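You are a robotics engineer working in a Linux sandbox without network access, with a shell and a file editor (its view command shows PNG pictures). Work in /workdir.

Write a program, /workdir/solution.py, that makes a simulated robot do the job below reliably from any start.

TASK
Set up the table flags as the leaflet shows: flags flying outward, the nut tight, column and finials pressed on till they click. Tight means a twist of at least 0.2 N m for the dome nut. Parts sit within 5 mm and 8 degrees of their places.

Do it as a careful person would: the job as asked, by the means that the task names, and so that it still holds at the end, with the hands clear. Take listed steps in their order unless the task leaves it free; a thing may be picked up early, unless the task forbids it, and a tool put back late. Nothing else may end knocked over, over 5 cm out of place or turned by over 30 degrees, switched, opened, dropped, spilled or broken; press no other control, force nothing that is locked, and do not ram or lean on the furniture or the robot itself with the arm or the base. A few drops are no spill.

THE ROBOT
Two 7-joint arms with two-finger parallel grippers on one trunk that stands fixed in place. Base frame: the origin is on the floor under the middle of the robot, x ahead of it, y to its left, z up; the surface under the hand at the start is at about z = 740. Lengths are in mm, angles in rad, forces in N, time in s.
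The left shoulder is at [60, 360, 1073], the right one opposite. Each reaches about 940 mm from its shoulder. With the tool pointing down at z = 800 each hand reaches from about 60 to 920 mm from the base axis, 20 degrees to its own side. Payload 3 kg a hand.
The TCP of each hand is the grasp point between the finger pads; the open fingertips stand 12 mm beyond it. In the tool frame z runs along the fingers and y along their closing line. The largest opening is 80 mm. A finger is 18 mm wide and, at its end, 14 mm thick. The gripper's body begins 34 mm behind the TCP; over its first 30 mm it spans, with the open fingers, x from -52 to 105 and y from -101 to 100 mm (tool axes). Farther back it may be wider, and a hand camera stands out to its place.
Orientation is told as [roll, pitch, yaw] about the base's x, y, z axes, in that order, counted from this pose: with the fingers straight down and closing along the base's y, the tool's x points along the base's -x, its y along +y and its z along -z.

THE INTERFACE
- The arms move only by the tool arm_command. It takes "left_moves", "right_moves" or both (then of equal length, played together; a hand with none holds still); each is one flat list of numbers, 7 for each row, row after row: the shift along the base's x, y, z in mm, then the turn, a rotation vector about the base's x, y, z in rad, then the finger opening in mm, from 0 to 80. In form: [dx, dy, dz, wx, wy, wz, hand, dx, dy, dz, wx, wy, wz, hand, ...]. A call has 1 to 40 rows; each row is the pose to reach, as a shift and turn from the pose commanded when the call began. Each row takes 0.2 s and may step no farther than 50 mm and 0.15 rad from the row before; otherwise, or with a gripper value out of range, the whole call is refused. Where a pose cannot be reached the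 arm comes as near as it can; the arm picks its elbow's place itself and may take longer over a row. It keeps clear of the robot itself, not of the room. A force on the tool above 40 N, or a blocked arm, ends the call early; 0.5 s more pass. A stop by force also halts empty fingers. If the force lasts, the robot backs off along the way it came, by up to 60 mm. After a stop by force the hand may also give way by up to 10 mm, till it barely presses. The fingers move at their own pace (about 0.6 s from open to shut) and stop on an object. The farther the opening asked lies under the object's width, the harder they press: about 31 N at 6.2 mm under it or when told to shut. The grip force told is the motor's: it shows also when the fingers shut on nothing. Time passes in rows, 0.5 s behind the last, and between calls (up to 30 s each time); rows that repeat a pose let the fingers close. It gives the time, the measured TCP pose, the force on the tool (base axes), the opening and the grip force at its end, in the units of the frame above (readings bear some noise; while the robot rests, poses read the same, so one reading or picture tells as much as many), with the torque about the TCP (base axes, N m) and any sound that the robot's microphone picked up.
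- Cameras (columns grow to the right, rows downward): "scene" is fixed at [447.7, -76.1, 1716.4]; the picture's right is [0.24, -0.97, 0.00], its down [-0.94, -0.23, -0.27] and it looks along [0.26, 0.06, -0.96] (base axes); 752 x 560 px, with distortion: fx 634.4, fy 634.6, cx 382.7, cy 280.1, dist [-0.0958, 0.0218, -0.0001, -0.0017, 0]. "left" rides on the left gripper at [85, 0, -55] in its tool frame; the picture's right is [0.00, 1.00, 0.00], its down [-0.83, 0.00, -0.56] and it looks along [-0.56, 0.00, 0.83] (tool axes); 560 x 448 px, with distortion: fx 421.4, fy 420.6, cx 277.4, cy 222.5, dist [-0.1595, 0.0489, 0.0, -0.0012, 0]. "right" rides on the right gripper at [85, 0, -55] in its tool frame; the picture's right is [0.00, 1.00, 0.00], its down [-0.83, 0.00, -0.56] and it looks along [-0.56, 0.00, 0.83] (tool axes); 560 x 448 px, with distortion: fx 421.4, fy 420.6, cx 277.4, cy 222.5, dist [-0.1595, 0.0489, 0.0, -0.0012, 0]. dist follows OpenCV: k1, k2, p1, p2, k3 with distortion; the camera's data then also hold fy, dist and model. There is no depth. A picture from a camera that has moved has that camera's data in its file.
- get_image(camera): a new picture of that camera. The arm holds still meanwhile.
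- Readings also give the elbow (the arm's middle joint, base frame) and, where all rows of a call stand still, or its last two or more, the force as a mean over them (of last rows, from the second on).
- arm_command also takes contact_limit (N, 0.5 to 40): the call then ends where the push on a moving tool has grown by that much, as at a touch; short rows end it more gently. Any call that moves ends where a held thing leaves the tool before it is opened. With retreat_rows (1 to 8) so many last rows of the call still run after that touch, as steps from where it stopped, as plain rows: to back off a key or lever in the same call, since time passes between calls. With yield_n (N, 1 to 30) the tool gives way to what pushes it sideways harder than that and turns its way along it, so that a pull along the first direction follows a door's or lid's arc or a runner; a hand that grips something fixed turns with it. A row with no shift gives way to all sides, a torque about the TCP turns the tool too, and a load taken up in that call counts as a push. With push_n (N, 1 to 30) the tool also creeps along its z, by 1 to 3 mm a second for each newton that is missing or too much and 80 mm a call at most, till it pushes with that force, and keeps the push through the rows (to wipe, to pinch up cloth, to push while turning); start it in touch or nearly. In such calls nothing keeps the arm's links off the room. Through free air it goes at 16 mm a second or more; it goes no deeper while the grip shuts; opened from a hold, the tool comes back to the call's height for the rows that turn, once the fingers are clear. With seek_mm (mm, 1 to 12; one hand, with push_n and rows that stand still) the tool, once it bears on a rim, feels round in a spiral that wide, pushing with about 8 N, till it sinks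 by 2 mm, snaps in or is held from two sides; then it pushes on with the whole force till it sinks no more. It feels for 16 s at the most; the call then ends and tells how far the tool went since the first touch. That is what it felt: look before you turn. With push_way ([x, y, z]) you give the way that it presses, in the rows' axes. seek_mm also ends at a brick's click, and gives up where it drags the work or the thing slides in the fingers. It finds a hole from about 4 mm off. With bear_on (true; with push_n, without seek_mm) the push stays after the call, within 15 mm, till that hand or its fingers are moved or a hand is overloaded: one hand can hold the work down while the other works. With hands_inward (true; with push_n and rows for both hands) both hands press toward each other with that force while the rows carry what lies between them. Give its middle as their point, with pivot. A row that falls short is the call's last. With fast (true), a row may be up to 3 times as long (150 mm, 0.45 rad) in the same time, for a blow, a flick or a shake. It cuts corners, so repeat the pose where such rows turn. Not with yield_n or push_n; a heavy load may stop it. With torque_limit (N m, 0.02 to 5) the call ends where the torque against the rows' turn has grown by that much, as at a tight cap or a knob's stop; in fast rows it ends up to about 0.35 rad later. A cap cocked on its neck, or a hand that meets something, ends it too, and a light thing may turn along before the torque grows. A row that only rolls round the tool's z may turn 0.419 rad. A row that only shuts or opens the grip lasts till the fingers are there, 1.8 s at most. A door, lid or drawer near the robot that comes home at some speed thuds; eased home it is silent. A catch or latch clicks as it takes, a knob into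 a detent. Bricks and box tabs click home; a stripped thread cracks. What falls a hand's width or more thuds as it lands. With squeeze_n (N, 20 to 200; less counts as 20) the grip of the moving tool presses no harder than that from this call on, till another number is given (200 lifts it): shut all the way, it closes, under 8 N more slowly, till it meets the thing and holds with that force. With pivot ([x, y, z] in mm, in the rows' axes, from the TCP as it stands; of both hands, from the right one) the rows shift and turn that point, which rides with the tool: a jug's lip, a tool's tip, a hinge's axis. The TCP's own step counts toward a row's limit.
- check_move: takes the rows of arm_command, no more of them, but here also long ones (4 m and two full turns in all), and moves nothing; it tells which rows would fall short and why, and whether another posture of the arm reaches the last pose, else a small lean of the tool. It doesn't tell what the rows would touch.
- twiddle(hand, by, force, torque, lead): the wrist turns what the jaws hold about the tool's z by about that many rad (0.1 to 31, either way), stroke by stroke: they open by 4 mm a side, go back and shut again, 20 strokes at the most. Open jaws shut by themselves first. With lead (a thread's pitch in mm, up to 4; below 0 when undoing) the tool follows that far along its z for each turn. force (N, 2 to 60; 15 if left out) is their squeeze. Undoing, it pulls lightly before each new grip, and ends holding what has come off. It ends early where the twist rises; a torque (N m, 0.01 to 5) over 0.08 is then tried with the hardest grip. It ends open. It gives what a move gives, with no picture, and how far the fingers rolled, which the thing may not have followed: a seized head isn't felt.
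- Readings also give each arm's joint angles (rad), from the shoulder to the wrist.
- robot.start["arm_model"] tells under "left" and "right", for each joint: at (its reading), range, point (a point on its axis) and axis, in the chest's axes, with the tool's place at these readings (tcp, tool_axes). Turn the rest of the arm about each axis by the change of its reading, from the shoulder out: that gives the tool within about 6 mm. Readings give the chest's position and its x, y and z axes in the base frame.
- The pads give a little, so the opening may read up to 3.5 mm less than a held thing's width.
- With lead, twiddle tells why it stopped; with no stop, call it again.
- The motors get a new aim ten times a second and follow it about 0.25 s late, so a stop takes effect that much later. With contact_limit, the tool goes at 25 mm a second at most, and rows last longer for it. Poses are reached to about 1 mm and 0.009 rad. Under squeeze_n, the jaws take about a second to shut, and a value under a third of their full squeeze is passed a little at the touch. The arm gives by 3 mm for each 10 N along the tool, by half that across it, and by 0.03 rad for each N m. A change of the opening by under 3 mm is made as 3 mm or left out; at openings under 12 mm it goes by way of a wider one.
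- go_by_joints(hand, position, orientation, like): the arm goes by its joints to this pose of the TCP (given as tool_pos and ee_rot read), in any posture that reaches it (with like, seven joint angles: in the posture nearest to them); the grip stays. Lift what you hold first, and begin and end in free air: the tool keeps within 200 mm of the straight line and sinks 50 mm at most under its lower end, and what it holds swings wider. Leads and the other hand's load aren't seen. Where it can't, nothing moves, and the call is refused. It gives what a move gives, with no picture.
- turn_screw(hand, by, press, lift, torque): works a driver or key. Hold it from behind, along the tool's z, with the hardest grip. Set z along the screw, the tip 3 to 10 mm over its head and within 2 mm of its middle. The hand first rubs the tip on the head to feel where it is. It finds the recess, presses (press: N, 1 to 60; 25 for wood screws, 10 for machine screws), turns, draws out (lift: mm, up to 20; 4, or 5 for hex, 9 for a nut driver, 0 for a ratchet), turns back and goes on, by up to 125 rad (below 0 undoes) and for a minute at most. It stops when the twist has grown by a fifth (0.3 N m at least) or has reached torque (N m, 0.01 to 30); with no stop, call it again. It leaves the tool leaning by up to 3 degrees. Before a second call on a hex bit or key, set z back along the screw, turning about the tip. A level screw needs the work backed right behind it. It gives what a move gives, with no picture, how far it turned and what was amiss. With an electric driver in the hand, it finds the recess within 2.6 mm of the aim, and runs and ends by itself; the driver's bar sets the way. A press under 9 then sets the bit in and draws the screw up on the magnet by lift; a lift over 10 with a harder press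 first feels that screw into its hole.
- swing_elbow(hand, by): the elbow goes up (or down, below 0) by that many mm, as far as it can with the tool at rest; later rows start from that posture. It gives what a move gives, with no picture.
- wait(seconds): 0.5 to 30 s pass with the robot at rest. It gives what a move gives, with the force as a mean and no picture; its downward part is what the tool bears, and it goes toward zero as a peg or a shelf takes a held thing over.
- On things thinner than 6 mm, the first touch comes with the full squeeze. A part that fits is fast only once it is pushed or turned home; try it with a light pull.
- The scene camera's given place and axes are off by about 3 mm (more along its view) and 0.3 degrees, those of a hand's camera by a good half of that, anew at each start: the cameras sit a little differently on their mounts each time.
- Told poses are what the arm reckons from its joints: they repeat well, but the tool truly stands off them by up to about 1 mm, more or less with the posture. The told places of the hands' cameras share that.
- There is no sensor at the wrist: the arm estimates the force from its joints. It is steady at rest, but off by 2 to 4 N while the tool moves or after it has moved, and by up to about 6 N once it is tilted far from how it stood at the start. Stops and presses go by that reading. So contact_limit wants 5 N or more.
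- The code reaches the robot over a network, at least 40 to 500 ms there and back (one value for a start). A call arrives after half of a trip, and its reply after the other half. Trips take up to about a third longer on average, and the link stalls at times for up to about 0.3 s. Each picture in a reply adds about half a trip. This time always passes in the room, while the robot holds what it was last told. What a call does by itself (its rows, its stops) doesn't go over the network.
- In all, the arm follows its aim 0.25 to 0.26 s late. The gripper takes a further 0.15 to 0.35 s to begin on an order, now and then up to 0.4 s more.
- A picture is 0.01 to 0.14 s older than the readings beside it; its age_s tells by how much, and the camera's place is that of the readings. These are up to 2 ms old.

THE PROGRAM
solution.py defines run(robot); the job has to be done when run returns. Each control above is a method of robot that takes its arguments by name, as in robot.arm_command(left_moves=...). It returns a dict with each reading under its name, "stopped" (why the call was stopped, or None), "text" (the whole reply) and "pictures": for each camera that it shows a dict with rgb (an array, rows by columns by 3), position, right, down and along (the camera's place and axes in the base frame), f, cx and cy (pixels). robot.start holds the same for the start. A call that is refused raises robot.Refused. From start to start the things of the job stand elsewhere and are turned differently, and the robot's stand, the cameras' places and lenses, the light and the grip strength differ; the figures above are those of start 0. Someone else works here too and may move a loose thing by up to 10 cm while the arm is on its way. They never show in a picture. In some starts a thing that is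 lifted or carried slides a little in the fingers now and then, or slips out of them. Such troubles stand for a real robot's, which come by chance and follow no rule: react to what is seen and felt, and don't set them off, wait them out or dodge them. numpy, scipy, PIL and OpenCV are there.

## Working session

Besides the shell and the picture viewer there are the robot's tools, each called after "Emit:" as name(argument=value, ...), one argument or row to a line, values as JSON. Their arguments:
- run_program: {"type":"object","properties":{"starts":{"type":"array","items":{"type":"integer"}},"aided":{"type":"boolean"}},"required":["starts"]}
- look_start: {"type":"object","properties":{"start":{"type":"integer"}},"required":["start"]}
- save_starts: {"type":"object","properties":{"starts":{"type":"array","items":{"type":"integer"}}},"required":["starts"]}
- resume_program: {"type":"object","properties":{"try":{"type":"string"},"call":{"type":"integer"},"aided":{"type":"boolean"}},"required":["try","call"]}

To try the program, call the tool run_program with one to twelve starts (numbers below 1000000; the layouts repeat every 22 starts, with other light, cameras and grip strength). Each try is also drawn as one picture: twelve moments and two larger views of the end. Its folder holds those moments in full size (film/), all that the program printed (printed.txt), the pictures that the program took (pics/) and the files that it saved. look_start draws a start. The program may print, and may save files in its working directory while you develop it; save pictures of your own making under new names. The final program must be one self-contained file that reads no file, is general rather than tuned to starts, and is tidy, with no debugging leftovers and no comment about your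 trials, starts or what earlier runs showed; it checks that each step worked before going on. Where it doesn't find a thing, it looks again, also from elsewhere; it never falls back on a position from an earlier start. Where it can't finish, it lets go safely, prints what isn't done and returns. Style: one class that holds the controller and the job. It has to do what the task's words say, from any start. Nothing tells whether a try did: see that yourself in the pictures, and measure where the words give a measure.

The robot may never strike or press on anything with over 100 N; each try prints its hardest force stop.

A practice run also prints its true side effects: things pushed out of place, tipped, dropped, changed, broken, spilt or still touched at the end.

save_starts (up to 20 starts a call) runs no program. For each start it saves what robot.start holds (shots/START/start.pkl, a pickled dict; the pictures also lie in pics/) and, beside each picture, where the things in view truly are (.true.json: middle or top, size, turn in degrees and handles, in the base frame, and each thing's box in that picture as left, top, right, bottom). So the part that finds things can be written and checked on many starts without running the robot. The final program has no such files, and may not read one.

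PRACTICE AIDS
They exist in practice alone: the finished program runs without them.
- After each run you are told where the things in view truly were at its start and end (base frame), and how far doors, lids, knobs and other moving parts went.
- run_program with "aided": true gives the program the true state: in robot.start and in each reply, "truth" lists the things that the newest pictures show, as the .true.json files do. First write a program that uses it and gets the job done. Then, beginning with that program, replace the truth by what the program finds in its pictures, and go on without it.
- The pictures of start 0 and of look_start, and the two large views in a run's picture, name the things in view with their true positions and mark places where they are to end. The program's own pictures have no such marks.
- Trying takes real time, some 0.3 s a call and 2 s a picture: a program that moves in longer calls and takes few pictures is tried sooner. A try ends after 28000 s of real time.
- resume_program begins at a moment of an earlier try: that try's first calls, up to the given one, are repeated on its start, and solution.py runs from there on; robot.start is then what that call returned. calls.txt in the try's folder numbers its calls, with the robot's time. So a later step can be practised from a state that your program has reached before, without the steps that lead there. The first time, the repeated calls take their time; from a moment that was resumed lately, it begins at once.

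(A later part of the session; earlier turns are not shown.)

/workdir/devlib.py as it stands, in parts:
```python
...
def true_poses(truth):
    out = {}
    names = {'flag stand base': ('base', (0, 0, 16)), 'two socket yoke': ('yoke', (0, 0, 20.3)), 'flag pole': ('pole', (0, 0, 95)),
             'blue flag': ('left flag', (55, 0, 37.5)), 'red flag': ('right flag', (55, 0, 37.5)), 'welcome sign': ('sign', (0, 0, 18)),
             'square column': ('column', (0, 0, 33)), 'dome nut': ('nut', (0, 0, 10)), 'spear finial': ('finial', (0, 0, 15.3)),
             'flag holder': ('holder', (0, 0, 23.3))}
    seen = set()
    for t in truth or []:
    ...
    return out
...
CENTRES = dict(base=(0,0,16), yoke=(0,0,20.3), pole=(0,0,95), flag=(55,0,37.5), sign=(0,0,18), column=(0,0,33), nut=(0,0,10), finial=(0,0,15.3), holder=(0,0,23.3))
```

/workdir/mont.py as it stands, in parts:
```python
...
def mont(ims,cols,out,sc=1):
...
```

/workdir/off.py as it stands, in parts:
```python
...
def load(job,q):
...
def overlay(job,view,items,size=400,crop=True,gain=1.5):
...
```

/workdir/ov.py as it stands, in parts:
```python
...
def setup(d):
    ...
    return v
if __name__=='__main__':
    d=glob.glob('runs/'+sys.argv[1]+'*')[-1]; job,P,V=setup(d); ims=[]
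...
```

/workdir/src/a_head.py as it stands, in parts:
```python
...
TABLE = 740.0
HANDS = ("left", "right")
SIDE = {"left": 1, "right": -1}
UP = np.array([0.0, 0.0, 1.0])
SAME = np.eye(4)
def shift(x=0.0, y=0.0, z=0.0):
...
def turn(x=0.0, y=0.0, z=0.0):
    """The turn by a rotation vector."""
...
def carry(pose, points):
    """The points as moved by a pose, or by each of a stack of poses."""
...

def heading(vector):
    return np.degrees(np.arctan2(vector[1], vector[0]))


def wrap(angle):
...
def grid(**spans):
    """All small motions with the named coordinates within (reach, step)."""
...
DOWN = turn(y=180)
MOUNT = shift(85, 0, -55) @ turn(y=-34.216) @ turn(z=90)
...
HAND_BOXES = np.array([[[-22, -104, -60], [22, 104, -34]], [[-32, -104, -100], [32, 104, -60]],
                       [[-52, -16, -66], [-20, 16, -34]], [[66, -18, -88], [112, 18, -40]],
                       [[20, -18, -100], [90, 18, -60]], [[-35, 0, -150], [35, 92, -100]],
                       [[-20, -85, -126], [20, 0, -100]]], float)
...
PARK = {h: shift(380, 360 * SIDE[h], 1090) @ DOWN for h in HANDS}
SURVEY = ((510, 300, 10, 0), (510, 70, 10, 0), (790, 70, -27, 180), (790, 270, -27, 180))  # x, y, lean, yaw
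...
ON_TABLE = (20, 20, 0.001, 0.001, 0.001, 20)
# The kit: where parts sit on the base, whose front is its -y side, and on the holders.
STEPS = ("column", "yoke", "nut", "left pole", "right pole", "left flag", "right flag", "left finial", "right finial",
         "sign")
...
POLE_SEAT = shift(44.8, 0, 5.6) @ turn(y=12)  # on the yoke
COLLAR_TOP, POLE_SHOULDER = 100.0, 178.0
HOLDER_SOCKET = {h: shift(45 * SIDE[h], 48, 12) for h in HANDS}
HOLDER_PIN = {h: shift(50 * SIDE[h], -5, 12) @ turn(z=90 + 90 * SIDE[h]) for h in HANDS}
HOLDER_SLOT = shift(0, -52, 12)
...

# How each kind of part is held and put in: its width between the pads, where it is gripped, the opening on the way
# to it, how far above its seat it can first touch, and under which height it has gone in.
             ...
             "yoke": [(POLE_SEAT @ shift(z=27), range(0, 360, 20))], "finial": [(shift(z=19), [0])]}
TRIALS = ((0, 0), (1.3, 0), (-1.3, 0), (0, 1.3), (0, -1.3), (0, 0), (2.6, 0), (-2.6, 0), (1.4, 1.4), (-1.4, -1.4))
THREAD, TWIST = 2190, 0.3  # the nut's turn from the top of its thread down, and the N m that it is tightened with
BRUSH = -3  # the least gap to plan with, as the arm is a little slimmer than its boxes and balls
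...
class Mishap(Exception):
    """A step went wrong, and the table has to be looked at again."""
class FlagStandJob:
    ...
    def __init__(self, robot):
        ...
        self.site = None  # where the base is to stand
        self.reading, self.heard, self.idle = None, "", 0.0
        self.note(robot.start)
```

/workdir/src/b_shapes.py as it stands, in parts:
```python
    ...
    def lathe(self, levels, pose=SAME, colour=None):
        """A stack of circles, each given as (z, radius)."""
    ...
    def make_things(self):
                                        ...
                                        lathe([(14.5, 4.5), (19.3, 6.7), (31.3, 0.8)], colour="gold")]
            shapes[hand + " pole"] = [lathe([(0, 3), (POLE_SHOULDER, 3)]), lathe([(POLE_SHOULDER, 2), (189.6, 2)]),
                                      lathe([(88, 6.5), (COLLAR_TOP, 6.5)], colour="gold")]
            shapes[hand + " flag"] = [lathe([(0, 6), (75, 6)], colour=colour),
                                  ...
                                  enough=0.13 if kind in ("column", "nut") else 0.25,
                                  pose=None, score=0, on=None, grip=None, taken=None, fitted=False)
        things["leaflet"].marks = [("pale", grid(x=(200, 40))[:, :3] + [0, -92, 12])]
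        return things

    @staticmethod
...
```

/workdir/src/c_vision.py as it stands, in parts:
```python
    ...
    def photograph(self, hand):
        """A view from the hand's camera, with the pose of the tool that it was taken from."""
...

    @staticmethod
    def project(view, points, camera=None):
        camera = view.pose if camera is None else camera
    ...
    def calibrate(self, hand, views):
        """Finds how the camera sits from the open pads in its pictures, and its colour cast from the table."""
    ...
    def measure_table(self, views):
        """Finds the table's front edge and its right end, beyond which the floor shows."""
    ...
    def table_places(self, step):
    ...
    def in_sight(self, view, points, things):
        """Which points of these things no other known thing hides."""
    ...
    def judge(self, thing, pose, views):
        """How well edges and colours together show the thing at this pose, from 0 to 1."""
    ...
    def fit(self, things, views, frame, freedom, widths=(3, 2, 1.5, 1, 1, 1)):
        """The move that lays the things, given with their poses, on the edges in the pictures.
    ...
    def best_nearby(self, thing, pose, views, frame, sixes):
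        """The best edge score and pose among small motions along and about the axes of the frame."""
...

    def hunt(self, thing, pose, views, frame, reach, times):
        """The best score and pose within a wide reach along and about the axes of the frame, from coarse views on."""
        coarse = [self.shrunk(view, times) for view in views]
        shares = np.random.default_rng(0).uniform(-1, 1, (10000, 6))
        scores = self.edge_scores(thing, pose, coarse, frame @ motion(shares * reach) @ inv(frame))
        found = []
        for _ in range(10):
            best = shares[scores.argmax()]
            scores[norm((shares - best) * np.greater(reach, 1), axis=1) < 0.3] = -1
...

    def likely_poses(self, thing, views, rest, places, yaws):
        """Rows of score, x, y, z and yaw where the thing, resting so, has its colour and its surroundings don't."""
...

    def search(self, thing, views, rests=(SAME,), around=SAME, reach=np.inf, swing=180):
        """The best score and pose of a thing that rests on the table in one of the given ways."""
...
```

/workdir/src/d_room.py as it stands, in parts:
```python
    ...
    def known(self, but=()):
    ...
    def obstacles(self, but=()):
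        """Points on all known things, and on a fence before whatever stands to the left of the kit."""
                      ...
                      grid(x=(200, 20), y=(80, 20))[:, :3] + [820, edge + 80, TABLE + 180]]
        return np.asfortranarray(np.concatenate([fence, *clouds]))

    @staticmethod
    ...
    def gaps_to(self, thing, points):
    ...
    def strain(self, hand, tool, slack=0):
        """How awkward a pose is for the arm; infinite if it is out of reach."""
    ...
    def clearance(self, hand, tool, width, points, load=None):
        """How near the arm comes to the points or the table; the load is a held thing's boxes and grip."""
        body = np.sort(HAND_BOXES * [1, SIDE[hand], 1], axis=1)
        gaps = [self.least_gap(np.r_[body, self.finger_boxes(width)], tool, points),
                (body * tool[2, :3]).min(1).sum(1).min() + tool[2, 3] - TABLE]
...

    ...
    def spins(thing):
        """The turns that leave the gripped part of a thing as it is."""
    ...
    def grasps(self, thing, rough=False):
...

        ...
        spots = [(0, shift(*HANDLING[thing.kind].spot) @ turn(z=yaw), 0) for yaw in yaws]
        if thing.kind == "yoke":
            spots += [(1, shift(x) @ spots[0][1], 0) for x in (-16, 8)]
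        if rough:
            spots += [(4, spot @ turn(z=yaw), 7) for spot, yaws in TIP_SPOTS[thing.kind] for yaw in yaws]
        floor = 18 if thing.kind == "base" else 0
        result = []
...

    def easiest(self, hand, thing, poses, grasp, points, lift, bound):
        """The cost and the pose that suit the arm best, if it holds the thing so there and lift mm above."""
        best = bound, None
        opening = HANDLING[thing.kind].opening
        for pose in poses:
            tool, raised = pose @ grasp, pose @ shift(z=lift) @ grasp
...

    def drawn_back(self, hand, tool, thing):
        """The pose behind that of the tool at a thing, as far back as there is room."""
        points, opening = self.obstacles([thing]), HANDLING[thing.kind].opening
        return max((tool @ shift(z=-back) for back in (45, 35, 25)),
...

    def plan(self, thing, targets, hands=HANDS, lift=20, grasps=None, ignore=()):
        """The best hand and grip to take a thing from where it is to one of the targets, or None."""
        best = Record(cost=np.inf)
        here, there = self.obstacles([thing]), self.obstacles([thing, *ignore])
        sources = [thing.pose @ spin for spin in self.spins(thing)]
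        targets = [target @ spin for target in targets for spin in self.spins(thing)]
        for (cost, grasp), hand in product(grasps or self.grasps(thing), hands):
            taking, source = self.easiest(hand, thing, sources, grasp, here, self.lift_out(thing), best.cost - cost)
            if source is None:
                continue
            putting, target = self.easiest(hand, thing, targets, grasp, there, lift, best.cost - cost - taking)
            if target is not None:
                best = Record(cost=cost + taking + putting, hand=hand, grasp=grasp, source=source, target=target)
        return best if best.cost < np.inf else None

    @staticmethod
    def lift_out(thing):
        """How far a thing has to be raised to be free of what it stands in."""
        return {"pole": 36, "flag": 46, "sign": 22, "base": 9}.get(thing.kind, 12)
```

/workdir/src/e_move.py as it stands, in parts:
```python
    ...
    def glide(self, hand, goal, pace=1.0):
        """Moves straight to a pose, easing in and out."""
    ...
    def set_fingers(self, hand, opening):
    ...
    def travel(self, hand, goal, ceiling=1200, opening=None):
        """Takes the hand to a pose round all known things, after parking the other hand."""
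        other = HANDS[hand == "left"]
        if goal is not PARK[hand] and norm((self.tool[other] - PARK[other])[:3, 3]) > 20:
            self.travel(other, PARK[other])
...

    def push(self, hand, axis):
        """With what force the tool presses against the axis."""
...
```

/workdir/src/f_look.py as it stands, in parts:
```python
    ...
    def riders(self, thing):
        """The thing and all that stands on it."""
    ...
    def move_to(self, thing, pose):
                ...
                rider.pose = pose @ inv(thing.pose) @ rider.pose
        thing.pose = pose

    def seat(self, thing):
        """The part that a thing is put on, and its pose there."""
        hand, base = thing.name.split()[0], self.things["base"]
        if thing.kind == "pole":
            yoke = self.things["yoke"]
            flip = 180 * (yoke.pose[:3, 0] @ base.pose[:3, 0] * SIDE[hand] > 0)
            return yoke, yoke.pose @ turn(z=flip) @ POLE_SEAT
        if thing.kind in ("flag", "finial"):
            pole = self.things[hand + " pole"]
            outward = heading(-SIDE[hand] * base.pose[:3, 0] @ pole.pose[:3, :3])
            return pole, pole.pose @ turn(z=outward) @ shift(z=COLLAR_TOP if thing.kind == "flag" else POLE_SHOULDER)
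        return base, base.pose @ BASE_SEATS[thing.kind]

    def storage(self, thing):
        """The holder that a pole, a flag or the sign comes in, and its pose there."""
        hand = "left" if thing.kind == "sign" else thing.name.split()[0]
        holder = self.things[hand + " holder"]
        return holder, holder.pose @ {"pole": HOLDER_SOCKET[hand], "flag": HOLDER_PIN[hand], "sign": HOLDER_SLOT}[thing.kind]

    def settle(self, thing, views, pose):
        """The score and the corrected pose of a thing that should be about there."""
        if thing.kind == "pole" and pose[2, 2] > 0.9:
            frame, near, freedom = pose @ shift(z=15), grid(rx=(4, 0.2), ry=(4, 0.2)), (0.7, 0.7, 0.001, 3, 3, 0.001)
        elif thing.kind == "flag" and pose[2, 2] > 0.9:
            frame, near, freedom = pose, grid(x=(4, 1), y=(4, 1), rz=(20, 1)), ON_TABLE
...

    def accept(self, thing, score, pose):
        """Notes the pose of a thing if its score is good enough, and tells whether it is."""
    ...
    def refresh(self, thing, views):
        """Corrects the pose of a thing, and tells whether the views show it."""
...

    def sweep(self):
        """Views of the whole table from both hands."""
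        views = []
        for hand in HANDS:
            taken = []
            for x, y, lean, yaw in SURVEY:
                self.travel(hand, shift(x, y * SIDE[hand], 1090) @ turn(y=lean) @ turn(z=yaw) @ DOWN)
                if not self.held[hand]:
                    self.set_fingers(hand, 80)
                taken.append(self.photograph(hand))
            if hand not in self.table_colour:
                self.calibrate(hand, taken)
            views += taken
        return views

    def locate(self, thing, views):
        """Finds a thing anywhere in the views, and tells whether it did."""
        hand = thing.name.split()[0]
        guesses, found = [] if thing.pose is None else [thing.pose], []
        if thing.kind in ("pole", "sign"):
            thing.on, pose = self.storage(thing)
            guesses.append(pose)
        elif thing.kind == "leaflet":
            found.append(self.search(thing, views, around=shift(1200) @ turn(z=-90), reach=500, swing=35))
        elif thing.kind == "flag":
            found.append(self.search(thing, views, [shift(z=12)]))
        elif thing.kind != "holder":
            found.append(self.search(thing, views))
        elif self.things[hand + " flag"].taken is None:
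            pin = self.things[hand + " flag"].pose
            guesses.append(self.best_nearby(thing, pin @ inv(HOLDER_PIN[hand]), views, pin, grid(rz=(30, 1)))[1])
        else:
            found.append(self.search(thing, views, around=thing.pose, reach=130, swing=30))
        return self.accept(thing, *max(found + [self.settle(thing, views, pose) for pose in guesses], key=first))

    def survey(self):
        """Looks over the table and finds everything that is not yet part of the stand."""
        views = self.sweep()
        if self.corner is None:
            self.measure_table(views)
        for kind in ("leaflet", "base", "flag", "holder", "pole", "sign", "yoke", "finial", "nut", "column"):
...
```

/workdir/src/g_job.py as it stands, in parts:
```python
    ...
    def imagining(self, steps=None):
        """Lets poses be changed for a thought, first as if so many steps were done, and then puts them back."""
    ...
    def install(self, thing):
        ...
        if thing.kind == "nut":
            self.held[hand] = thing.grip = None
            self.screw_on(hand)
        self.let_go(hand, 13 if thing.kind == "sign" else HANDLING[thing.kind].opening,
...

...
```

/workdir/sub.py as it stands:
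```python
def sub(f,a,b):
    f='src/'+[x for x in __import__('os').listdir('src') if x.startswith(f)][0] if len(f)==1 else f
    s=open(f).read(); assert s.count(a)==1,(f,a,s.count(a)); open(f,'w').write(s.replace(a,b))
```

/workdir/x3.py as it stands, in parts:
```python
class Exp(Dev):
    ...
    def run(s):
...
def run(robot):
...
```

View /workdir/v/a.png

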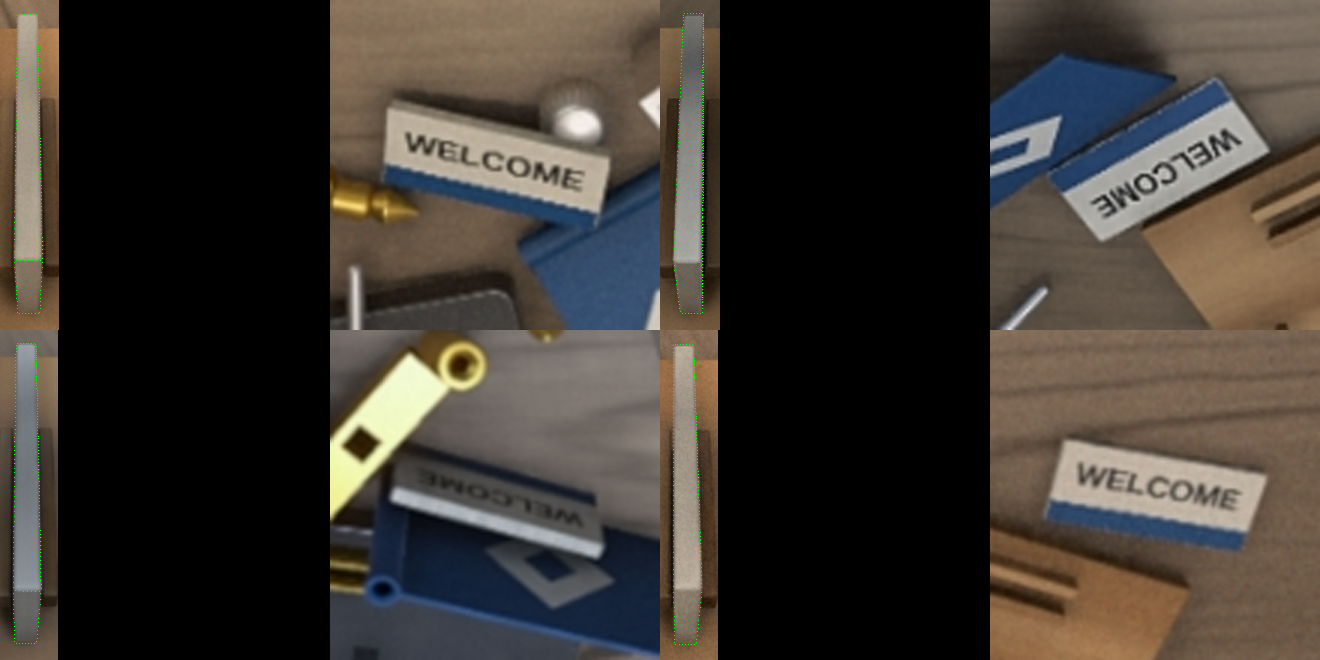

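```bash
cd /workdir && python3 - <<'E'
from sub import sub
sub('b','''        return things
''','''        things["sign"].marks = [(colour, grid(x=(32, 8))[:, :3] + z * UP)
                                for colour, z in (("blue", 4.5), ("pale", 13), ("pale", 32))]
        return things
''')
sub('b','''[lathe([(0, 3), (POLE_SHOULDER, 3)]), lathe([(POLE_SHOULDER, 2), (189.6, 2)]),
                                      lathe([(88, 6.5), (COLLAR_TOP, 6.5)], colour="gold")]''',
'''[lathe([(88, 6.5), (COLLAR_TOP, 6.5)], colour="gold"),
                                      lathe([(0, 3), (POLE_SHOULDER, 3)], colour="silver"),
                                      lathe([(POLE_SHOULDER, 2), (189.6, 2)])]''')
s=open('src/c_vision.py').read()
a=s.index('    def search(')
s=s[:a]+'''    def scan(self, thing, views, rest, around=SAME, reach=np.inf, swing=180):
        """Rough scores and poses of a thing that rests so somewhere on the table."""
        step = 3 if thing.kind == "pole" else np.clip(thing.radius / 12, 3, 8)
        places = self.table_places(step)
        places = places[(norm((places - around[:3, 3])[:, :2], axis=1) < reach) & (places[:, 0] < 950 + thing.radius)]
        rest = shift(*-carry(rest, thing.marks[0][1].mean(0))[:2]) @ rest
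        notch = np.degrees(step / norm(carry(rest, thing.points)[:, :2], axis=1).max())
        half = min(swing, thing.period / 2 if abs(rest[2, 2]) > 0.99 else 180)
        rows = self.likely_poses(thing, views, rest, places, heading(around[:, 0]) + np.arange(-half, half, notch))
        fine = min(0.4 * step, 1.8)
        near = grid(x=(1.6 * step, fine), y=(1.6 * step, fine), rz=(min(half, 1.2 * notch), notch * fine / step))
        found = []
        while len(rows) and len(found) < (12 if thing.radius > 50 else 60):
            _, *place, yaw = rows[rows[:, 0].argmax()]
            found.append(self.best_nearby(thing, shift(*place) @ turn(z=yaw) @ rest, views, shift(*place), near))
            rows = rows[(norm(rows[:, 1:4] - place, axis=1) > 2.1 * step) | (np.abs(wrap(rows[:, 4] - yaw)) > 1.5 * notch)]
        return sorted(found, key=first, reverse=True)

    def search(self, thing, views, rest=SAME, **limits):
        """The best scores and poses of a thing that rests so somewhere on the table."""
        poses = [self.fit([(thing, pose)], views, shift(*pose[:3, 3]), ON_TABLE) @ pose
                 for _, pose in self.scan(thing, views, rest, **limits)[:3]]
        return [(self.judge(thing, pose, views), pose) for pose in poses]

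    def search_fallen(self, thing, views):
        """The best scores and poses of a thing that may stand, lie or lean on the table or on other things."""
        found = []
        for (roll, pitch), lift in product(RESTS[thing.kind], (0, 12, 18)):
            rest = turn(x=roll) @ turn(z=pitch)
            found += self.search(thing, views, shift(z=lift - carry(rest, thing.points)[:, 2].min()) @ rest)
        for _, pose in sorted(found, key=first, reverse=True)[:6]:
            frame = shift(*carry(pose, thing.marks[0][1].mean(0)))
            big = thing.kind == "flag"
            score, pose = self.hunt(thing, pose, views, frame, (8, 8, 12, 20, 20, 8) if big else (3, 3, 7, 20, 20, 8), 1 + 2 * big)
            if carry(pose, thing.points)[:, 2].min() > TABLE - 3:
                found.append((0.88 * score, pose))
        return found
'''
open('src/c_vision.py','w').write(s)
sub('a','''TRIALS = (''','''RESTS = {"column": [(0, 0), (90, 0)], "yoke": [(0, 0), (93, 0), (45, 0)], "nut": [(0, 0), (90, 0), (126, 0), (168, 0)],
         "finial": [(0, 0), (91, 0)], "pole": [(roll, 0) for roll in (72, 81, 88, 92, 99, 108)],
         "flag": [(0, 0), *product((90, -90), (-2.3 * 1, -20, 20)), (50, 0), (-50, 0)], "sign": [(0, 0), (50, 0), (90, 0), (120, 0)]}
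TRIALS = (''')
sub('f','found.append(self.search(thing, views, around=shift(1200) @ turn(z=-90), reach=500, swing=35))','found = self.search(thing, views, around=shift(1200) @ turn(z=-90), reach=500, swing=35)')
sub('f','found.append(self.search(thing, views, [shift(z=12)]))','found = self.search(thing, views, shift(z=12))')
sub('f','found.append(self.search(thing, views))','found = self.search(thing, views)')
sub('f','found.append(self.search(thing, views, around=thing.pose, reach=130, swing=30))','found = self.search(thing, views, around=thing.pose, reach=130, swing=30)')
sub('f','for pose in guesses], key=first))','for pose in guesses], key=first, default=(0, None)))')
E
cat > fb.py <<'E'
from ov import *
from multiprocessing import Pool
NAMES={'yoke':'two socket yoke','pole':'flag pole','left flag':'blue flag','right flag':'red flag','sign':'welcome sign','column':'square column','nut':'dome nut','finial':'spear finial'}
def one(d):
    job,P,V=setup(d); job.measure_table(V); out=d[5:]; ims=[]
    W=[load(job,q) for q in P[-8:]]
    for k,t in job.things.items(): t.pose=P[-1]['poses'][k]
    if '024' in d: job.things['nut' if d[-1]=='7' else 'column'].pose=None
    T=sum([q['truth'] for q in P[-8:]],[])
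    for n in ('left flag','right flag','yoke','sign','left pole','right pole','left finial','right finial','column','nut'):
        t=job.things[n]
        if t.pose is not None: continue
        t0=time.process_time(); s,p=max(job.search_fallen(t,W),key=first,default=(0,None))
        C=[x for x in T if x['name']==NAMES.get(n,NAMES.get(t.kind))]
        if p is None or not C: out+=f' | {t.kind} none'; continue
        c=carry(p,CENTRES[t.kind]); x=min(C,key=lambda x:norm(x['centre']-c)); e=norm(x['centre']-c); tilt=np.degrees(np.arccos(p[2,2].clip(-1,1)))
        out+=f" | {t.kind} s{s:.2f} e{e:.0f} t{tilt:.0f}/{x['tilt']} {time.process_time()-t0:.0f}s"
        if e<12: t.pose=p
        v=min(W,key=lambda v:norm(job.project(v,c)-v.centre)); im=overlay(job,v,[(t,p)],170,True,1.2); cv2.putText(im,d[-2:]+t.kind[:3],(2,10),0,.4,(0,255,255)); ims.append(im)
    return out,ims
if __name__=='__main__':
    cv2.setNumThreads(1); A=[]
    for o,ims in Pool(2).imap(one,sorted(sum([glob.glob('runs/'+p+'*') for p in sys.argv[1:]],[]))): print(o,flush=True); A+=ims
    mont(A,10,'v/a.png')
E
export OMP_NUM_THREADS=1 OPENBLAS_NUM_THREADS=1; time timeout 570 python3 fb.py 025_start2[36] 024_start[78]
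```

```text
024_start7 | nut s0.27 e1 t90/90 21s
024_start8 | column s0.48 e2 t90/90 29s
025_start23 | flag s0.70 e1 t90/90 56s | flag s0.56 e3 t72/73 54s | yoke s0.58 e2 t0/0 20s | sign s0.56 e11 t90/74 39s | pole s0.60 e1 t92/90 42s | pole s0.51 e1 t83/83 48s | finial s0.29 e2 t0/0 19s | finial s0.30 e96 t122/0 18s | column s0.42 e122 t98/0 21s
025_start26 | flag s0.36 e5 t50/37 54s | flag s0.54 e3 t76/76 57s | yoke s0.66 e2 t0/0 26s | sign s0.64 e1 t90/90 29s | pole s0.50 e4 t73/74 44s | pole s0.48 e4 t74/74 45s | finial s0.38 e81 t0/90 15s | finial s0.38 e81 t0/90 15s | column s0.30 e2 t0/0 23s | nut s0.43 e2 t0/0 20s
real	6m4.419s
user	11m30.676s
sys	0m10.073s
```

View /workdir/v/a.png

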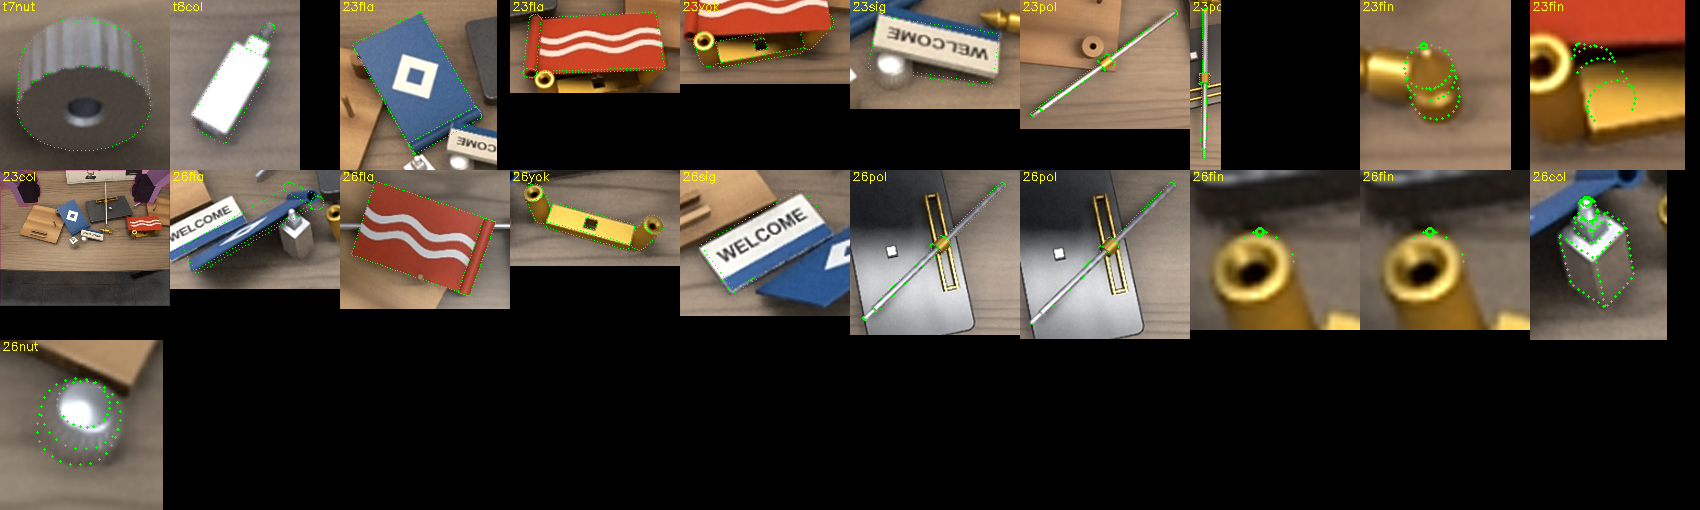

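```bash
cd /workdir && python3 - <<'E'
from sub import sub
s=open('src/c_vision.py').read()
a=s.index('    def search_fallen(')
s=s[:a]+'''    def has_room(self, thing, pose):
        """Whether a thing could be at this pose without running through the table or other things."""
        points = carry(pose, thing.points[::5])
        return points[:, 2].min() > TABLE - 3 and all((self.gaps_to(other, points) < 0.5).mean() < 0.25
                                                      for other in self.known(but=[thing]) if other.kind != "leaflet")

    def search_fallen(self, thing, views, **limits):
        """The best scores and poses of a thing that may stand, lie or lean on the table or on other things."""
        rough, found = [], []
        for (roll, pitch), lift in product(RESTS[thing.kind], (0, 12, 18)):
            rest = turn(x=roll) @ turn(z=pitch)
            rest = shift(z=lift - carry(rest, thing.points)[:, 2].min()) @ rest
            rough += [hit for hit in self.scan(thing, views, rest, **limits)[:9] if self.has_room(thing, hit[1])][:3]
        for _, pose in sorted(rough, key=first, reverse=True)[:12]:
            pose = self.fit([(thing, pose)], views, shift(*pose[:3, 3]), ON_TABLE) @ pose
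            found.append((self.judge(thing, pose, views), pose))
        reach, times = ((8, 8, 12, 20, 20, 8), 3) if thing.kind in ("flag", "sign") else ((3, 3, 6, 15, 15, 6), 1)
        for _, pose in sorted(found, key=first, reverse=True)[:3]:
            score, pose = self.hunt(thing, pose, views, shift(*carry(pose, thing.middle)), reach, times, 4)
            found.append((0.88 * score * self.has_room(thing, pose), pose))
        return found
'''
open('src/c_vision.py','w').write(s)
sub('c','reach, times):\n        """The best score and pose within','reach, times, count=10):\n        """The best score and pose within')
sub('c','(10000, 6))','(1000 * count, 6))')
sub('c','''        for _ in range(10):
            best =''','''        for _ in range(count):
            best =''')
E
export OMP_NUM_THREADS=1 OPENBLAS_NUM_THREADS=1; python3 - <<'E' 2>&1 | grep -v "^$" | cut -c1-130 | head -24
import cProfile,pstats,fb
cProfile.run("print(fb.one('runs/024_start8')[0])",'/tmp/p'); pstats.Stats('/tmp/p').sort_stats('cumtime').print_stats('string',16)
E
```

```text
024_start8 | column s0.48 e2 t90/90 16s
Thu Dec 24 04:33:16 2026    /tmp/p
         7767675 function calls (7767665 primitive calls) in 17.351 seconds
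   Ordered by: cumulative time
   List reduced from 322 to 62 due to restriction <'string'>
   List reduced from 62 to 16 due to restriction <16>
   ncalls  tottime  percall  cumtime  percall filename:lineno(function)
        1    0.003    0.003   17.351   17.351 <string>:1(<module>)
        1    0.005    0.005   16.346   16.346 <string>:587(search_fallen)
        6    0.039    0.007   12.638    2.106 <string>:557(scan)
      354    0.270    0.001   10.436    0.029 <string>:452(edge_scores)
      327    0.017    0.000    9.706    0.030 <string>:516(best_nearby)
    21204    4.560    0.000    6.091    0.000 <string>:312(project)
     3103    0.088    0.000    4.558    0.001 <string>:437(edges_seen)
        6    0.011    0.002    2.795    0.466 <string>:538(likely_poses)
      680    0.428    0.001    2.746    0.004 <string>:462(colour_shares)
     3487    0.192    0.000    2.701    0.001 <string>:424(in_sight)
        3    0.006    0.002    2.624    0.875 <string>:522(hunt)
    28493    1.427    0.000    2.604    0.000 <string>:322(lookup)
       36    0.027    0.001    2.024    0.056 <string>:491(fit)
     3103    0.250    0.000    1.553    0.001 <string>:275(outline)
    71622    1.411    0.000    1.435    0.000 <string>:50(carry)
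     5050    0.465    0.000    1.291    0.000 <string>:261(hidden)
```

```bash
cd /workdir && export OMP_NUM_THREADS=1 OPENBLAS_NUM_THREADS=1; time timeout 575 python3 fb.py 025
```

```text
025_start23 | flag s0.70 e1 t90/90 35s | flag s0.56 e4 t72/73 33s | yoke s0.59 e2 t0/0 9s | sign s0.56 e11 t90/74 26s | pole s0.60 e1 t92/90 25s | pole s0.51 e1 t82/83 27s | finial s0.29 e2 t0/0 9s | finial s0.22 e2 t91/90 8s | column s0.32 e122 t90/0 14s
025_start26 | flag s0.36 e5 t50/37 30s | flag s0.53 e3 t104/76 34s | yoke s0.66 e2 t0/0 11s | sign s0.64 e1 t90/90 19s | pole s0.50 e4 t74/74 27s | pole s0.26 e4 t99/74 28s | finial s0.34 e3 t91/90 7s | finial s0.30 e3 t91/90 6s | column s0.30 e2 t0/0 15s | nut s0.43 e2 t0/0 13s
025_start28 | flag s0.59 e1 t0/0 29s | flag s0.59 e2 t74/75 41s | yoke s0.55 e1 t10/10 15s | sign s0.67 e0 t0/0 23s | pole s0.57 e6 t92/96 25s | pole s0.57 e3 t88/90 25s | finial s0.45 e0 t0/0 8s | finial s0.25 e13 t0/90 9s | column s0.27 e1 t0/0 14s
025_start32 | flag s0.60 e2 t37/38 29s | flag s0.51 e2 t58/58 33s | yoke s0.61 e2 t93/93 14s | sign s0.70 e2 t90/90 19s | pole s0.64 e1 t92/90 33s | pole s0.61 e2 t88/90 31s | finial s0.35 e1 t91/90 9s | finial s0.27 e17 t91/90 7s | column s0.33 e2 t0/0 14s
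real	9m35.012s
user	0m0.238s
sys	0m0.038s
```

```bash
cd /workdir && grep -h -A3 "let_go" runs/024*/log.txt | grep "refresh" | sed -E 's/.*refresh\((left |right )?([a-z]+),.*-> (\w+) .*s=([-0-9.]+) err (.*)/\2 \4 \5/' | sort | awk '{k=$1; a[k]=a[k]" "$2; y[k]=y[k]" "$NF} END{for(k in a) {print k, a[k]; if (k=="flag") print y[k]}}' | cut -c1-250; grep -h "press(" runs/024*/log.txt | grep ", 30)" | sed -E 's/.*press\(\w+, (left |right )?([a-z]+),.*-> (\w+) +\[[^,]*,[^,]*,([^]]*)\].*/\2 \3\4/' | tr '\n' ';'; sed -n '/screw_on/,/let_go/p' runs/024_start12/log.txt | grep roll | tail -12 | cut -c1-130
```

```text
column  0.17 0.31 0.37 0.39 0.43 0.43 0.43 0.43 0.43 0.43 0.44 0.53 0.55
yoke  0.63 0.67 0.67 0.68 0.69 0.70 0.71 0.72 0.73 0.74 0.75 0.78
finial  0.51 0.54 0.54 0.54 0.55 0.56 0.57 0.58 0.60 0.60 0.61 0.61 0.62 0.65 0.65 0.66 0.70 0.73 0.76 0.77
[36  p11
pole  0.45 0.48 0.48 0.49 0.50 0.51 0.51 0.52 0.52 0.52 0.53 0.53 0.53 0.54 0.54 0.55 0.56 0.57
flag  0.52 0.55 0.56 0.56 0.57 0.57 0.58 0.58 0.59 0.59 0.59 0.62 0.62 0.64 0.73
 0.1 0.2 -0.7 0.0 -0.6 -0.7 0.1 0.1 -0.3 -0.0 -0.3 -0.3 -0.0 0.3 -0.2
nut  0.24 0.28 0.31 0.37 0.38 0.40 0.42 0.44 0.45 0.46 0.47
base  0.34 0.40 0.47 0.49 0.50 0.52 0.56 0.63 0.65 0.65
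[318  p47
sign  0.72 0.84 0.87 0.87 0.87
column True 21.8;finial True 15.4;finial True 12.3;column True 20.1;column True 24.4;finial True 16.2;finial True 13.7;column True 20.3;finial True 13.8;finial True 14.6;column True 18.1;column True 17.4;finial True 13.3;finial True 13.5;column True 18.3;finial True 14.0;finial True 13.6;column True 22.3;finial True 16.4;finial True 14.6;column True 20.1;finial True 15.1;finial True 11.5;column True 21.6;    [154 p28 t332] roll(right, -276.78) -> [-277.15,False]  [-0.4, -0.2, 0.1] -0.07 36.1 0.0 [722.8 -87.1 830.4]
    [157 p28 t338] roll(right, 276.00, 22, 0.77) -> [276.18,False]  [-0.7, -0.6, 0.8] -0.12 24.9 44.0 [722.7 -87.6 829.9]
    [159 p28 t342] roll(right, -276.27) -> [-276.75,False]  [-0.4, -0.7, 0.0] 0.05 35.9 0.1 [721.6 -87.2 829.7]
    [162 p28 t349] roll(right, 276.00, 22, 0.77) -> [276.23,False]  [-1.9, -0.7, -0.2] -0.1 24.4 43.9 [722.6 -86.9 828.6]
    [164 p28 t353] roll(right, -276.73) -> [-277.20,False]  [0.1, -0.6, 1.2] 0.06 35.4 0.1 [722.8 -87.8 828.8]
    [167 p28 t359] roll(right, 257.27, 22, 0.71) -> [257.38,False]  [-1.4, -2.7, 0.5] 0.09 24.4 44.5 [722.6 -87.4 827.8]
    [169 p28 t365] roll(right, -257.70) -> [-258.41,False]  [-0.3, -1.2, -0.8] -0.07 35.4 0.1 [722.2 -86.2 827.7]
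    [172 p28 t370] roll(right, 60, 3, 0.17) -> [55.30,True]  [0.8, -0.8, 0.2] 0.04 25.1 43.7 [722.2 -87.2 828.1]
    [174 p28 t380] roll(right, -20) -> [-20.11,False]  [-0.1, -0.5, -0.2] 0.08 36.1 0.1 [721.8 -87.4 828.3]
    [177 p28 t383] roll(right, 60, 3, 0.17) -> [14.90,True]  [0.6, -2.1, -0.3] 0.03 24.9 44.0 [723.  -87.1 828. ]
    [179 p28 t387] roll(right, -20) -> [-20.51,False]  [0.3, 0.4, -0.8] 0.21 35.9 0.0 [722.9 -87.2 828. ]
    [182 p28 t391] roll(right, 60, 3, 0.17) -> [43.77,True]  [0.5, 0.3, 0.8] -0.09 24.6 44.0 [722.3 -87.3 827.7]
```

```bash
cd /workdir && python3 - <<'E'
from sub import sub
def between(f,a,b,new):
    import os
    f='src/'+[x for x in os.listdir('src') if x.startswith(f)][0]; s=open(f).read(); i=s.index(a); j=s.index(b,i) if b else len(s)
    open(f,'w').write(s[:i]+new+s[j:])
open('sub.py','a').write('''def between(f,a,b,new):
    import os
    f='src/'+[x for x in os.listdir('src') if x.startswith(f)][0]; s=open(f).read(); i=s.index(a); j=s.index(b,i) if b else len(s)
    open(f,'w').write(s[:i]+new+s[j:])
''')
# ---- head
between('a','# How each kind of part is held','THREAD, TWIST','''# How each kind of part is held and put in: where it is gripped, the opening on the way to it, how far above its seat
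# it can first touch, and under which height it has gone in.
HANDLING = {"base": Record(spot=(0, 12, 26), opening=26),
            "column": Record(spot=(0, 0, 31.5), opening=36, mouth=14, home=7),
            "yoke": Record(spot=(0, 0, 8), opening=36, mouth=21, home=4),
            "nut": Record(spot=(0, 0, 8), opening=41, mouth=9, home=7.5),
            "pole": Record(spot=(0, 0, 160), opening=22, mouth=34, home=15),
            "flag": Record(spot=(0, 0, 60), opening=28, mouth=90, home=15),
            "finial": Record(spot=(0, 0, 9.5), opening=29, mouth=12, home=6),
            "sign": Record(spot=(0, 0, 35.5), opening=22, mouth=11, home=6)}
OTHER_SPOTS = {"yoke": [(1, shift(-16)), (1, shift(8))], "finial": [(4, shift(z=4.5))], "sign": [(8, shift(-31))]}
TIP_SPOTS = {"column": [(shift(z=40), [0]), (shift(z=62), range(0, 90, 15))], "nut": [(shift(z=13), [0])],
             "yoke": [(POLE_SEAT @ shift(z=27), range(0, 360, 20))], "finial": [(shift(z=19), [0])]}
TRIALS = ((0, 0), (1.3, 0), (-1.3, 0), (0, 1.3), (0, -1.3), (0, 0), (2.7, 0), (-2.7, 0), (4.4, 0), (-4.4, 0),
          (1.5, 1.5), (-1.5, -1.5), (6.3, 0), (-6.3, 0))  # along and across the pads

# Fallen parts: the turns about x and z in which they come to rest, and where they are gripped from the side, with
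# how far the fingertips reach past that spot.
RESTS = {"column": [(0, 0), (90, 0)], "yoke": [(0, 0), (45, 0), (93, 0)], "nut": [(0, 0), (90, 0), (126, 0)],
         "finial": [(0, 0), (91, 0)], "pole": [(roll, 0) for roll in (72, 81, 88, 92, 99, 108)],
         "flag": [*product((90, -90), (-20, -2, 20)), *product((0, 30, -30, 55, -55), [0])],
         "sign": [(roll, 0) for roll in (0, 45, 72, 90, 108)]}
LYING = {"column": Record(spots=[shift(z=9) @ turn(y=-90)], reach=7, opening=36),
         "yoke": Record(spots=[POLE_SEAT @ shift(z=18) @ turn(z=a) @ turn(y=-90) for a in (90, -90)], reach=6.5, opening=33),
         "nut": Record(spots=[shift(z=-4) @ turn(y=-90)], reach=8, opening=41),
         "pole": Record(spots=[shift(z=94) @ turn(y=-90)], reach=5.3, opening=29),
         "flag": Record(spots=[shift(70, 0, 37.5) @ turn(z=180) @ turn(x=a) for a in (90, -90)], reach=3, opening=80),
         "finial": Record(spots=[shift(z=-4) @ turn(y=-90)], reach=5.5, opening=29),
         "sign": Record(spots=[shift(33, 0, 18) @ turn(z=180) @ turn(x=a) for a in (90, -90)], reach=2.7, opening=52)}
''')
sub('a','''        self.reading, self.heard''','''        self.giver = None  # the hand that holds a part out to the other, with the points that it takes up
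        self.turned, self.tight = 0, False  # the nut
        self.sweeps = 0
        self.reading, self.heard''')
sub('b','taken=None, fitted=False)','taken=None, fitted=False, lost_at=None, tries=0)')
# ---- room
sub('d','''        return np.asfortranarray(np.concatenate([fence, *clouds]))
''','''        return np.asfortranarray(np.concatenate([fence, *clouds] + ([self.giver.points] if self.giver else [])))

    def holding(self, thing):
        """The hand that holds the thing, or None."""
        return next((hand for hand in HANDS if self.held[hand] is thing), None)

    @staticmethod
    def hand_boxes(hand):
        return np.sort(HAND_BOXES * [1, SIDE[hand], 1], axis=1)
''')
sub('d','body = np.sort(HAND_BOXES * [1, SIDE[hand], 1], axis=1)\n','body = self.hand_boxes(hand)\n')
between('d','        if thing.kind == "yoke":\n            spots +=','        floor = 18','''        spots += [(cost, move @ spot, 0) for cost, move in OTHER_SPOTS.get(thing.kind, ()) for _, spot, _ in spots]
        if rough:
            spots += [(4 + spot[2, 3] / 20, spot @ turn(z=yaw), 7) for spot, yaws in TIP_SPOTS.get(thing.kind, ())
                      for yaw in yaws]
''')
sub('d','''    def easiest(self''','''    def lies(self, thing):
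        return thing.kind in LYING and thing.pose[2, 2] < 0.7

    def opening_for(self, thing):
        return (LYING if self.lies(thing) else HANDLING)[thing.kind].opening

    def easiest(self''')
sub('d','''        opening = HANDLING[thing.kind].opening
        for pose in poses:''','''        opening = self.opening_for(thing)
        for pose in poses:''')
sub('d','self.obstacles([thing]), HANDLING[thing.kind].opening','self.obstacles([thing]), self.opening_for(thing)')
between('d','    def plan(self','    @staticmethod\n    def lift_out','''    def plan(self, thing, targets, hands=HANDS, lift=20, grasps=None, ignore=()):
        """The best hand and grip to take a thing from where it is to one of the targets, or None."""
        best = Record(cost=np.inf)
        giver, here = self.giver, self.obstacles([thing])
        with self.imagining():
            self.giver = None
            there = self.obstacles([thing, *ignore])
        sources = [thing.pose @ spin for spin in self.spins(thing)]
        targets = [target @ spin for target in targets for spin in self.spins(thing)]
        if giver:
            hands = [OTHER[giver.hand]]
        elif self.holding(thing):
            hands, grasps = [self.holding(thing)], [(0, inv(thing.grip))]
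        for (cost, grasp), hand in product(grasps or self.grasps(thing), hands):
            taking, source = (0, thing.pose) if self.held[hand] is thing else \\
                self.easiest(hand, thing, sources, grasp, here, self.lift_out(thing), best.cost - cost)
            if source is None:
                continue
            putting, target = self.easiest(hand, thing, targets, grasp, there, lift, best.cost - cost - taking)
            if target is not None:
                best = Record(cost=cost + taking + putting, hand=hand, grasp=grasp, source=source, target=target)
        return best if best.cost < np.inf else None

''')
sub('a','''UP = np''','''OTHER = {"left": "right", "right": "left"}
UP = np''')
# ---- moving
sub('e','''            self.held[hand] = thing.grip = None
            raise Mishap(f"the {thing.name} slipped out of the fingers")''','''            raise self.lose(thing, "slipped out of the fingers")''')
sub('e','''        other = HANDS[hand == "left"]
        if goal is not PARK[hand] and norm''','''        other = OTHER[hand]
        if goal is not PARK[hand] and not self.giver and norm''')
sub('e','''    def push(self''','''    def withdraw(self, hand):
        """Takes a hand that points sideways back to its parking place."""
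        self.glide(hand, self.tool[hand] @ shift(z=-60), 0.6)
        self.glide(hand, shift(*PARK[hand][:3, 3] - self.tool[hand][:3, 3]) @ self.tool[hand] @ shift(z=110))
        self.glide(hand, PARK[hand])

    def push(self''')
# ---- looking
sub('f','''        thing.pose = pose

''','''        thing.pose = pose
        if self.holding(thing):
            thing.grip = inv(self.tool[self.holding(thing)]) @ pose

    def lose(self, thing, how):
        """Notes that a thing has to be looked for anew, and returns the mishap."""
        if self.holding(thing):
            self.held[self.holding(thing)] = thing.grip = None
        thing.lost_at = thing.pose
        if thing.kind != "base":
            thing.pose, thing.on, thing.fitted = None, None, False
        return Mishap(f"the {thing.name} {how}")

''')
between('f','    def sweep(self)',None,'''    def sweep(self):
        """Views of the whole table from both hands, each time from somewhat different places."""
        views = []
        nearer, aside = ((0, 0), (40, -60), (0, 70))[self.sweeps % 3]
        self.sweeps += 1
        for hand in HANDS:
            taken = []
            for x, y, lean, yaw in SURVEY:
                place = shift(x + np.sign(lean) * nearer, (y + aside) * SIDE[hand], 1090)
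                self.travel(hand, place @ turn(y=lean) @ turn(z=yaw) @ DOWN)
                self.set_fingers(hand, 80)
                taken.append(self.photograph(hand))
            if hand not in self.table_colour:
                self.calibrate(hand, taken)
            views += taken
        return views

    def views_of(self, point, distance, but=()):
        """Up to two views of a point, each from another side, by the hand that holds something if there is one."""
        options, views = [], []
        for hand in [hand for hand in HANDS if self.held[hand]] or HANDS:
            load = self.held[hand]
            points = self.obstacles([load])
            for yaw, lean, farther in product(range(0, 360, 30), (-15, 0, 15, 30), (0, 60, 120)):
                tool = turn(z=yaw) @ turn(y=lean) @ DOWN
                tool = shift(*point - carry(tool @ MOUNT, (distance + farther) * np.array([0, -0.12, 1]))) @ tool
                cost = self.strain(hand, tool) + abs(lean) / 20 + farther / 15
                if cost < np.inf and self.clearance(hand, tool, 80, points, load and (load.boxes, load.grip)) > 15 \\
                        and self.in_sight(Record(hand=hand, tool=tool, pose=tool @ MOUNT), point[None], [load, *but])[0]:
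                    options.append((cost, hand, yaw, tool))
        while options and len(views) < 2:
            _, hand, yaw, tool = min(options, key=first)
            self.travel(hand, tool)
            if not self.held[hand]:
                self.set_fingers(hand, 80)
            views.append(self.photograph(hand))
            options = [option for option in options if option[1] == hand and abs(wrap(option[2] - yaw)) >= 90]
        return views

    def locate(self, thing, views):
        """Finds a thing anywhere in the views, standing as it came, and tells whether it did."""
        hand = thing.name.split()[0]
        guesses, found = [] if thing.pose is None else [thing.pose], []
        if thing.kind in ("pole", "sign"):
            guesses.append(self.storage(thing))
        elif thing.kind == "leaflet":
            found = self.search(thing, views, around=shift(1200) @ turn(z=-90), reach=500, swing=35)
        elif thing.kind == "flag":
            found = self.search(thing, views, shift(z=12))
        elif thing.kind != "holder":
            found = self.search(thing, views)
        elif thing.pose is None:
            pin = self.things[hand + " flag"].pose
            guesses.append(self.best_nearby(thing, pin @ inv(HOLDER_PIN[hand]), views, pin, grid(rz=(30, 1)))[1])
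        else:
            found = self.search(thing, views, around=thing.pose, reach=130, swing=30)
        return self.accept(thing, *best_of(found + [self.settle(thing, views, pose) for pose in guesses]))

    def find_again(self, thing, views):
        """Finds a lost part, on its seat or wherever and however it lies, and tells whether it did."""
        seated = self.settle(thing, views, self.seat(thing)[1]) if thing is self.due() else (0, None)
        found = self.search_fallen(thing, views, around=thing.lost_at, reach=200)
        if thing.kind in ("pole", "flag", "sign"):
            found.append(self.settle(thing, views, self.storage(thing)))
        if best_of(found + [seated])[0] < 1.5 * thing.enough:
            found += self.search_fallen(thing, views)
        score, pose = best_of(found)
        if seated[0] > max(score, 1.5 * thing.enough):
            thing.on, thing.fitted = self.seat(thing)[0], True
            return self.accept(thing, *seated)
        if pose is not None and pose[2, 2] < 0.99:
            thing.pose = pose
            views = views + self.views_of(carry(pose, thing.middle), 120 + thing.radius, [thing])
            thing.pose = None
            score, pose = best_of(self.search_fallen(thing, views, around=pose @ shift(*thing.middle), reach=thing.radius))
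        return self.accept(thing, 1.3 * score, pose)

    def refresh_stand(self, views):
        """Corrects the poses of the fitted parts, from the bottom up."""
        for thing in (self.things[name] for name in STEPS):
            if thing.fitted:
                thing.pose = self.seat(thing)[1]
                if thing.kind not in ("column", "nut"):
                    self.refresh(thing, views)

    def look_at_stand(self):
        """Looks at the base from close by, and corrects its pose and those of the parts on it."""
        base = self.things["base"]
        top = max(carry(t.pose, t.points)[:, 2].max() for t in self.riders(base)) - TABLE
        views = self.views_of(carry(base.pose, 0.45 * top * UP), 200 + 0.5 * top, self.riders(base))
        if not self.locate(base, views):
            raise self.lose(base, "is not to be seen")
        self.refresh_stand(views)

    def survey(self):
        """Looks over the table and finds everything."""
        views = self.sweep()
        if self.corner is None:
            self.measure_table(views)
        for kind in ("leaflet", "base", "flag", "holder", "pole", "sign", "yoke", "finial", "nut", "column"):
            for thing in self.things.values():
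                if thing.kind != kind or thing.fitted or (kind in RESTS and thing.lost_at is not None):
                    continue
                if not self.locate(thing, views):
                    if thing.pose is None or kind == "base":
                        raise Mishap(f"the {thing.name} is not to be seen")
                    if kind in RESTS:
                        print(self.lose(thing, "is not where it was"))
            if kind == "base":
                self.refresh_stand(views)
        for thing in self.things.values():
            if thing.pose is None and not self.find_again(thing, views):
                raise Mishap(f"the {thing.name} is not to be seen")
            thing.lost_at = None
''')
between('f','    def storage(','    def settle(','''    def storage(self, thing):
        """The pose of a pole, a flag or the sign in the holder that it comes in."""
        hand = "left" if thing.kind == "sign" else thing.name.split()[0]
        places = {"pole": HOLDER_SOCKET[hand], "flag": HOLDER_PIN[hand], "sign": HOLDER_SLOT}
        return self.things[hand + " holder"].pose @ places[thing.kind]

    def due(self):
        """The part that is to be fitted next, or None."""
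        return next((self.things[name] for name in STEPS if not self.things[name].fitted), None)

''')
sub('a','''def heading(''','''def best_of(found):
    """The best of some scores and poses."""
    return max(found, key=first, default=(0, None))


def heading(''')
E
grep -n "storage\|\.on\b" src/*.py | cut -c1-150
```

```text
src/f_look.py:6:        return [thing] + [rider for t in self.known() if t.on is thing for rider in self.riders(t)]
src/f_look.py:23:            thing.pose, thing.on, thing.fitted = None, None, False
src/f_look.py:39:    def storage(self, thing):
src/f_look.py:61:                                           if t.on is thing and t.kind in ("column", "yoke")]
src/f_look.py:140:            guesses.append(self.storage(thing))
src/f_look.py:159:            found.append(self.settle(thing, views, self.storage(thing)))
src/f_look.py:164:            thing.on, thing.fitted = self.seat(thing)[0], True
src/g_job.py:25:        self.held[hand], thing.on, thing.fitted = thing, None, False
src/g_job.py:322:        thing.on, thing.pose = self.seat(thing)
```

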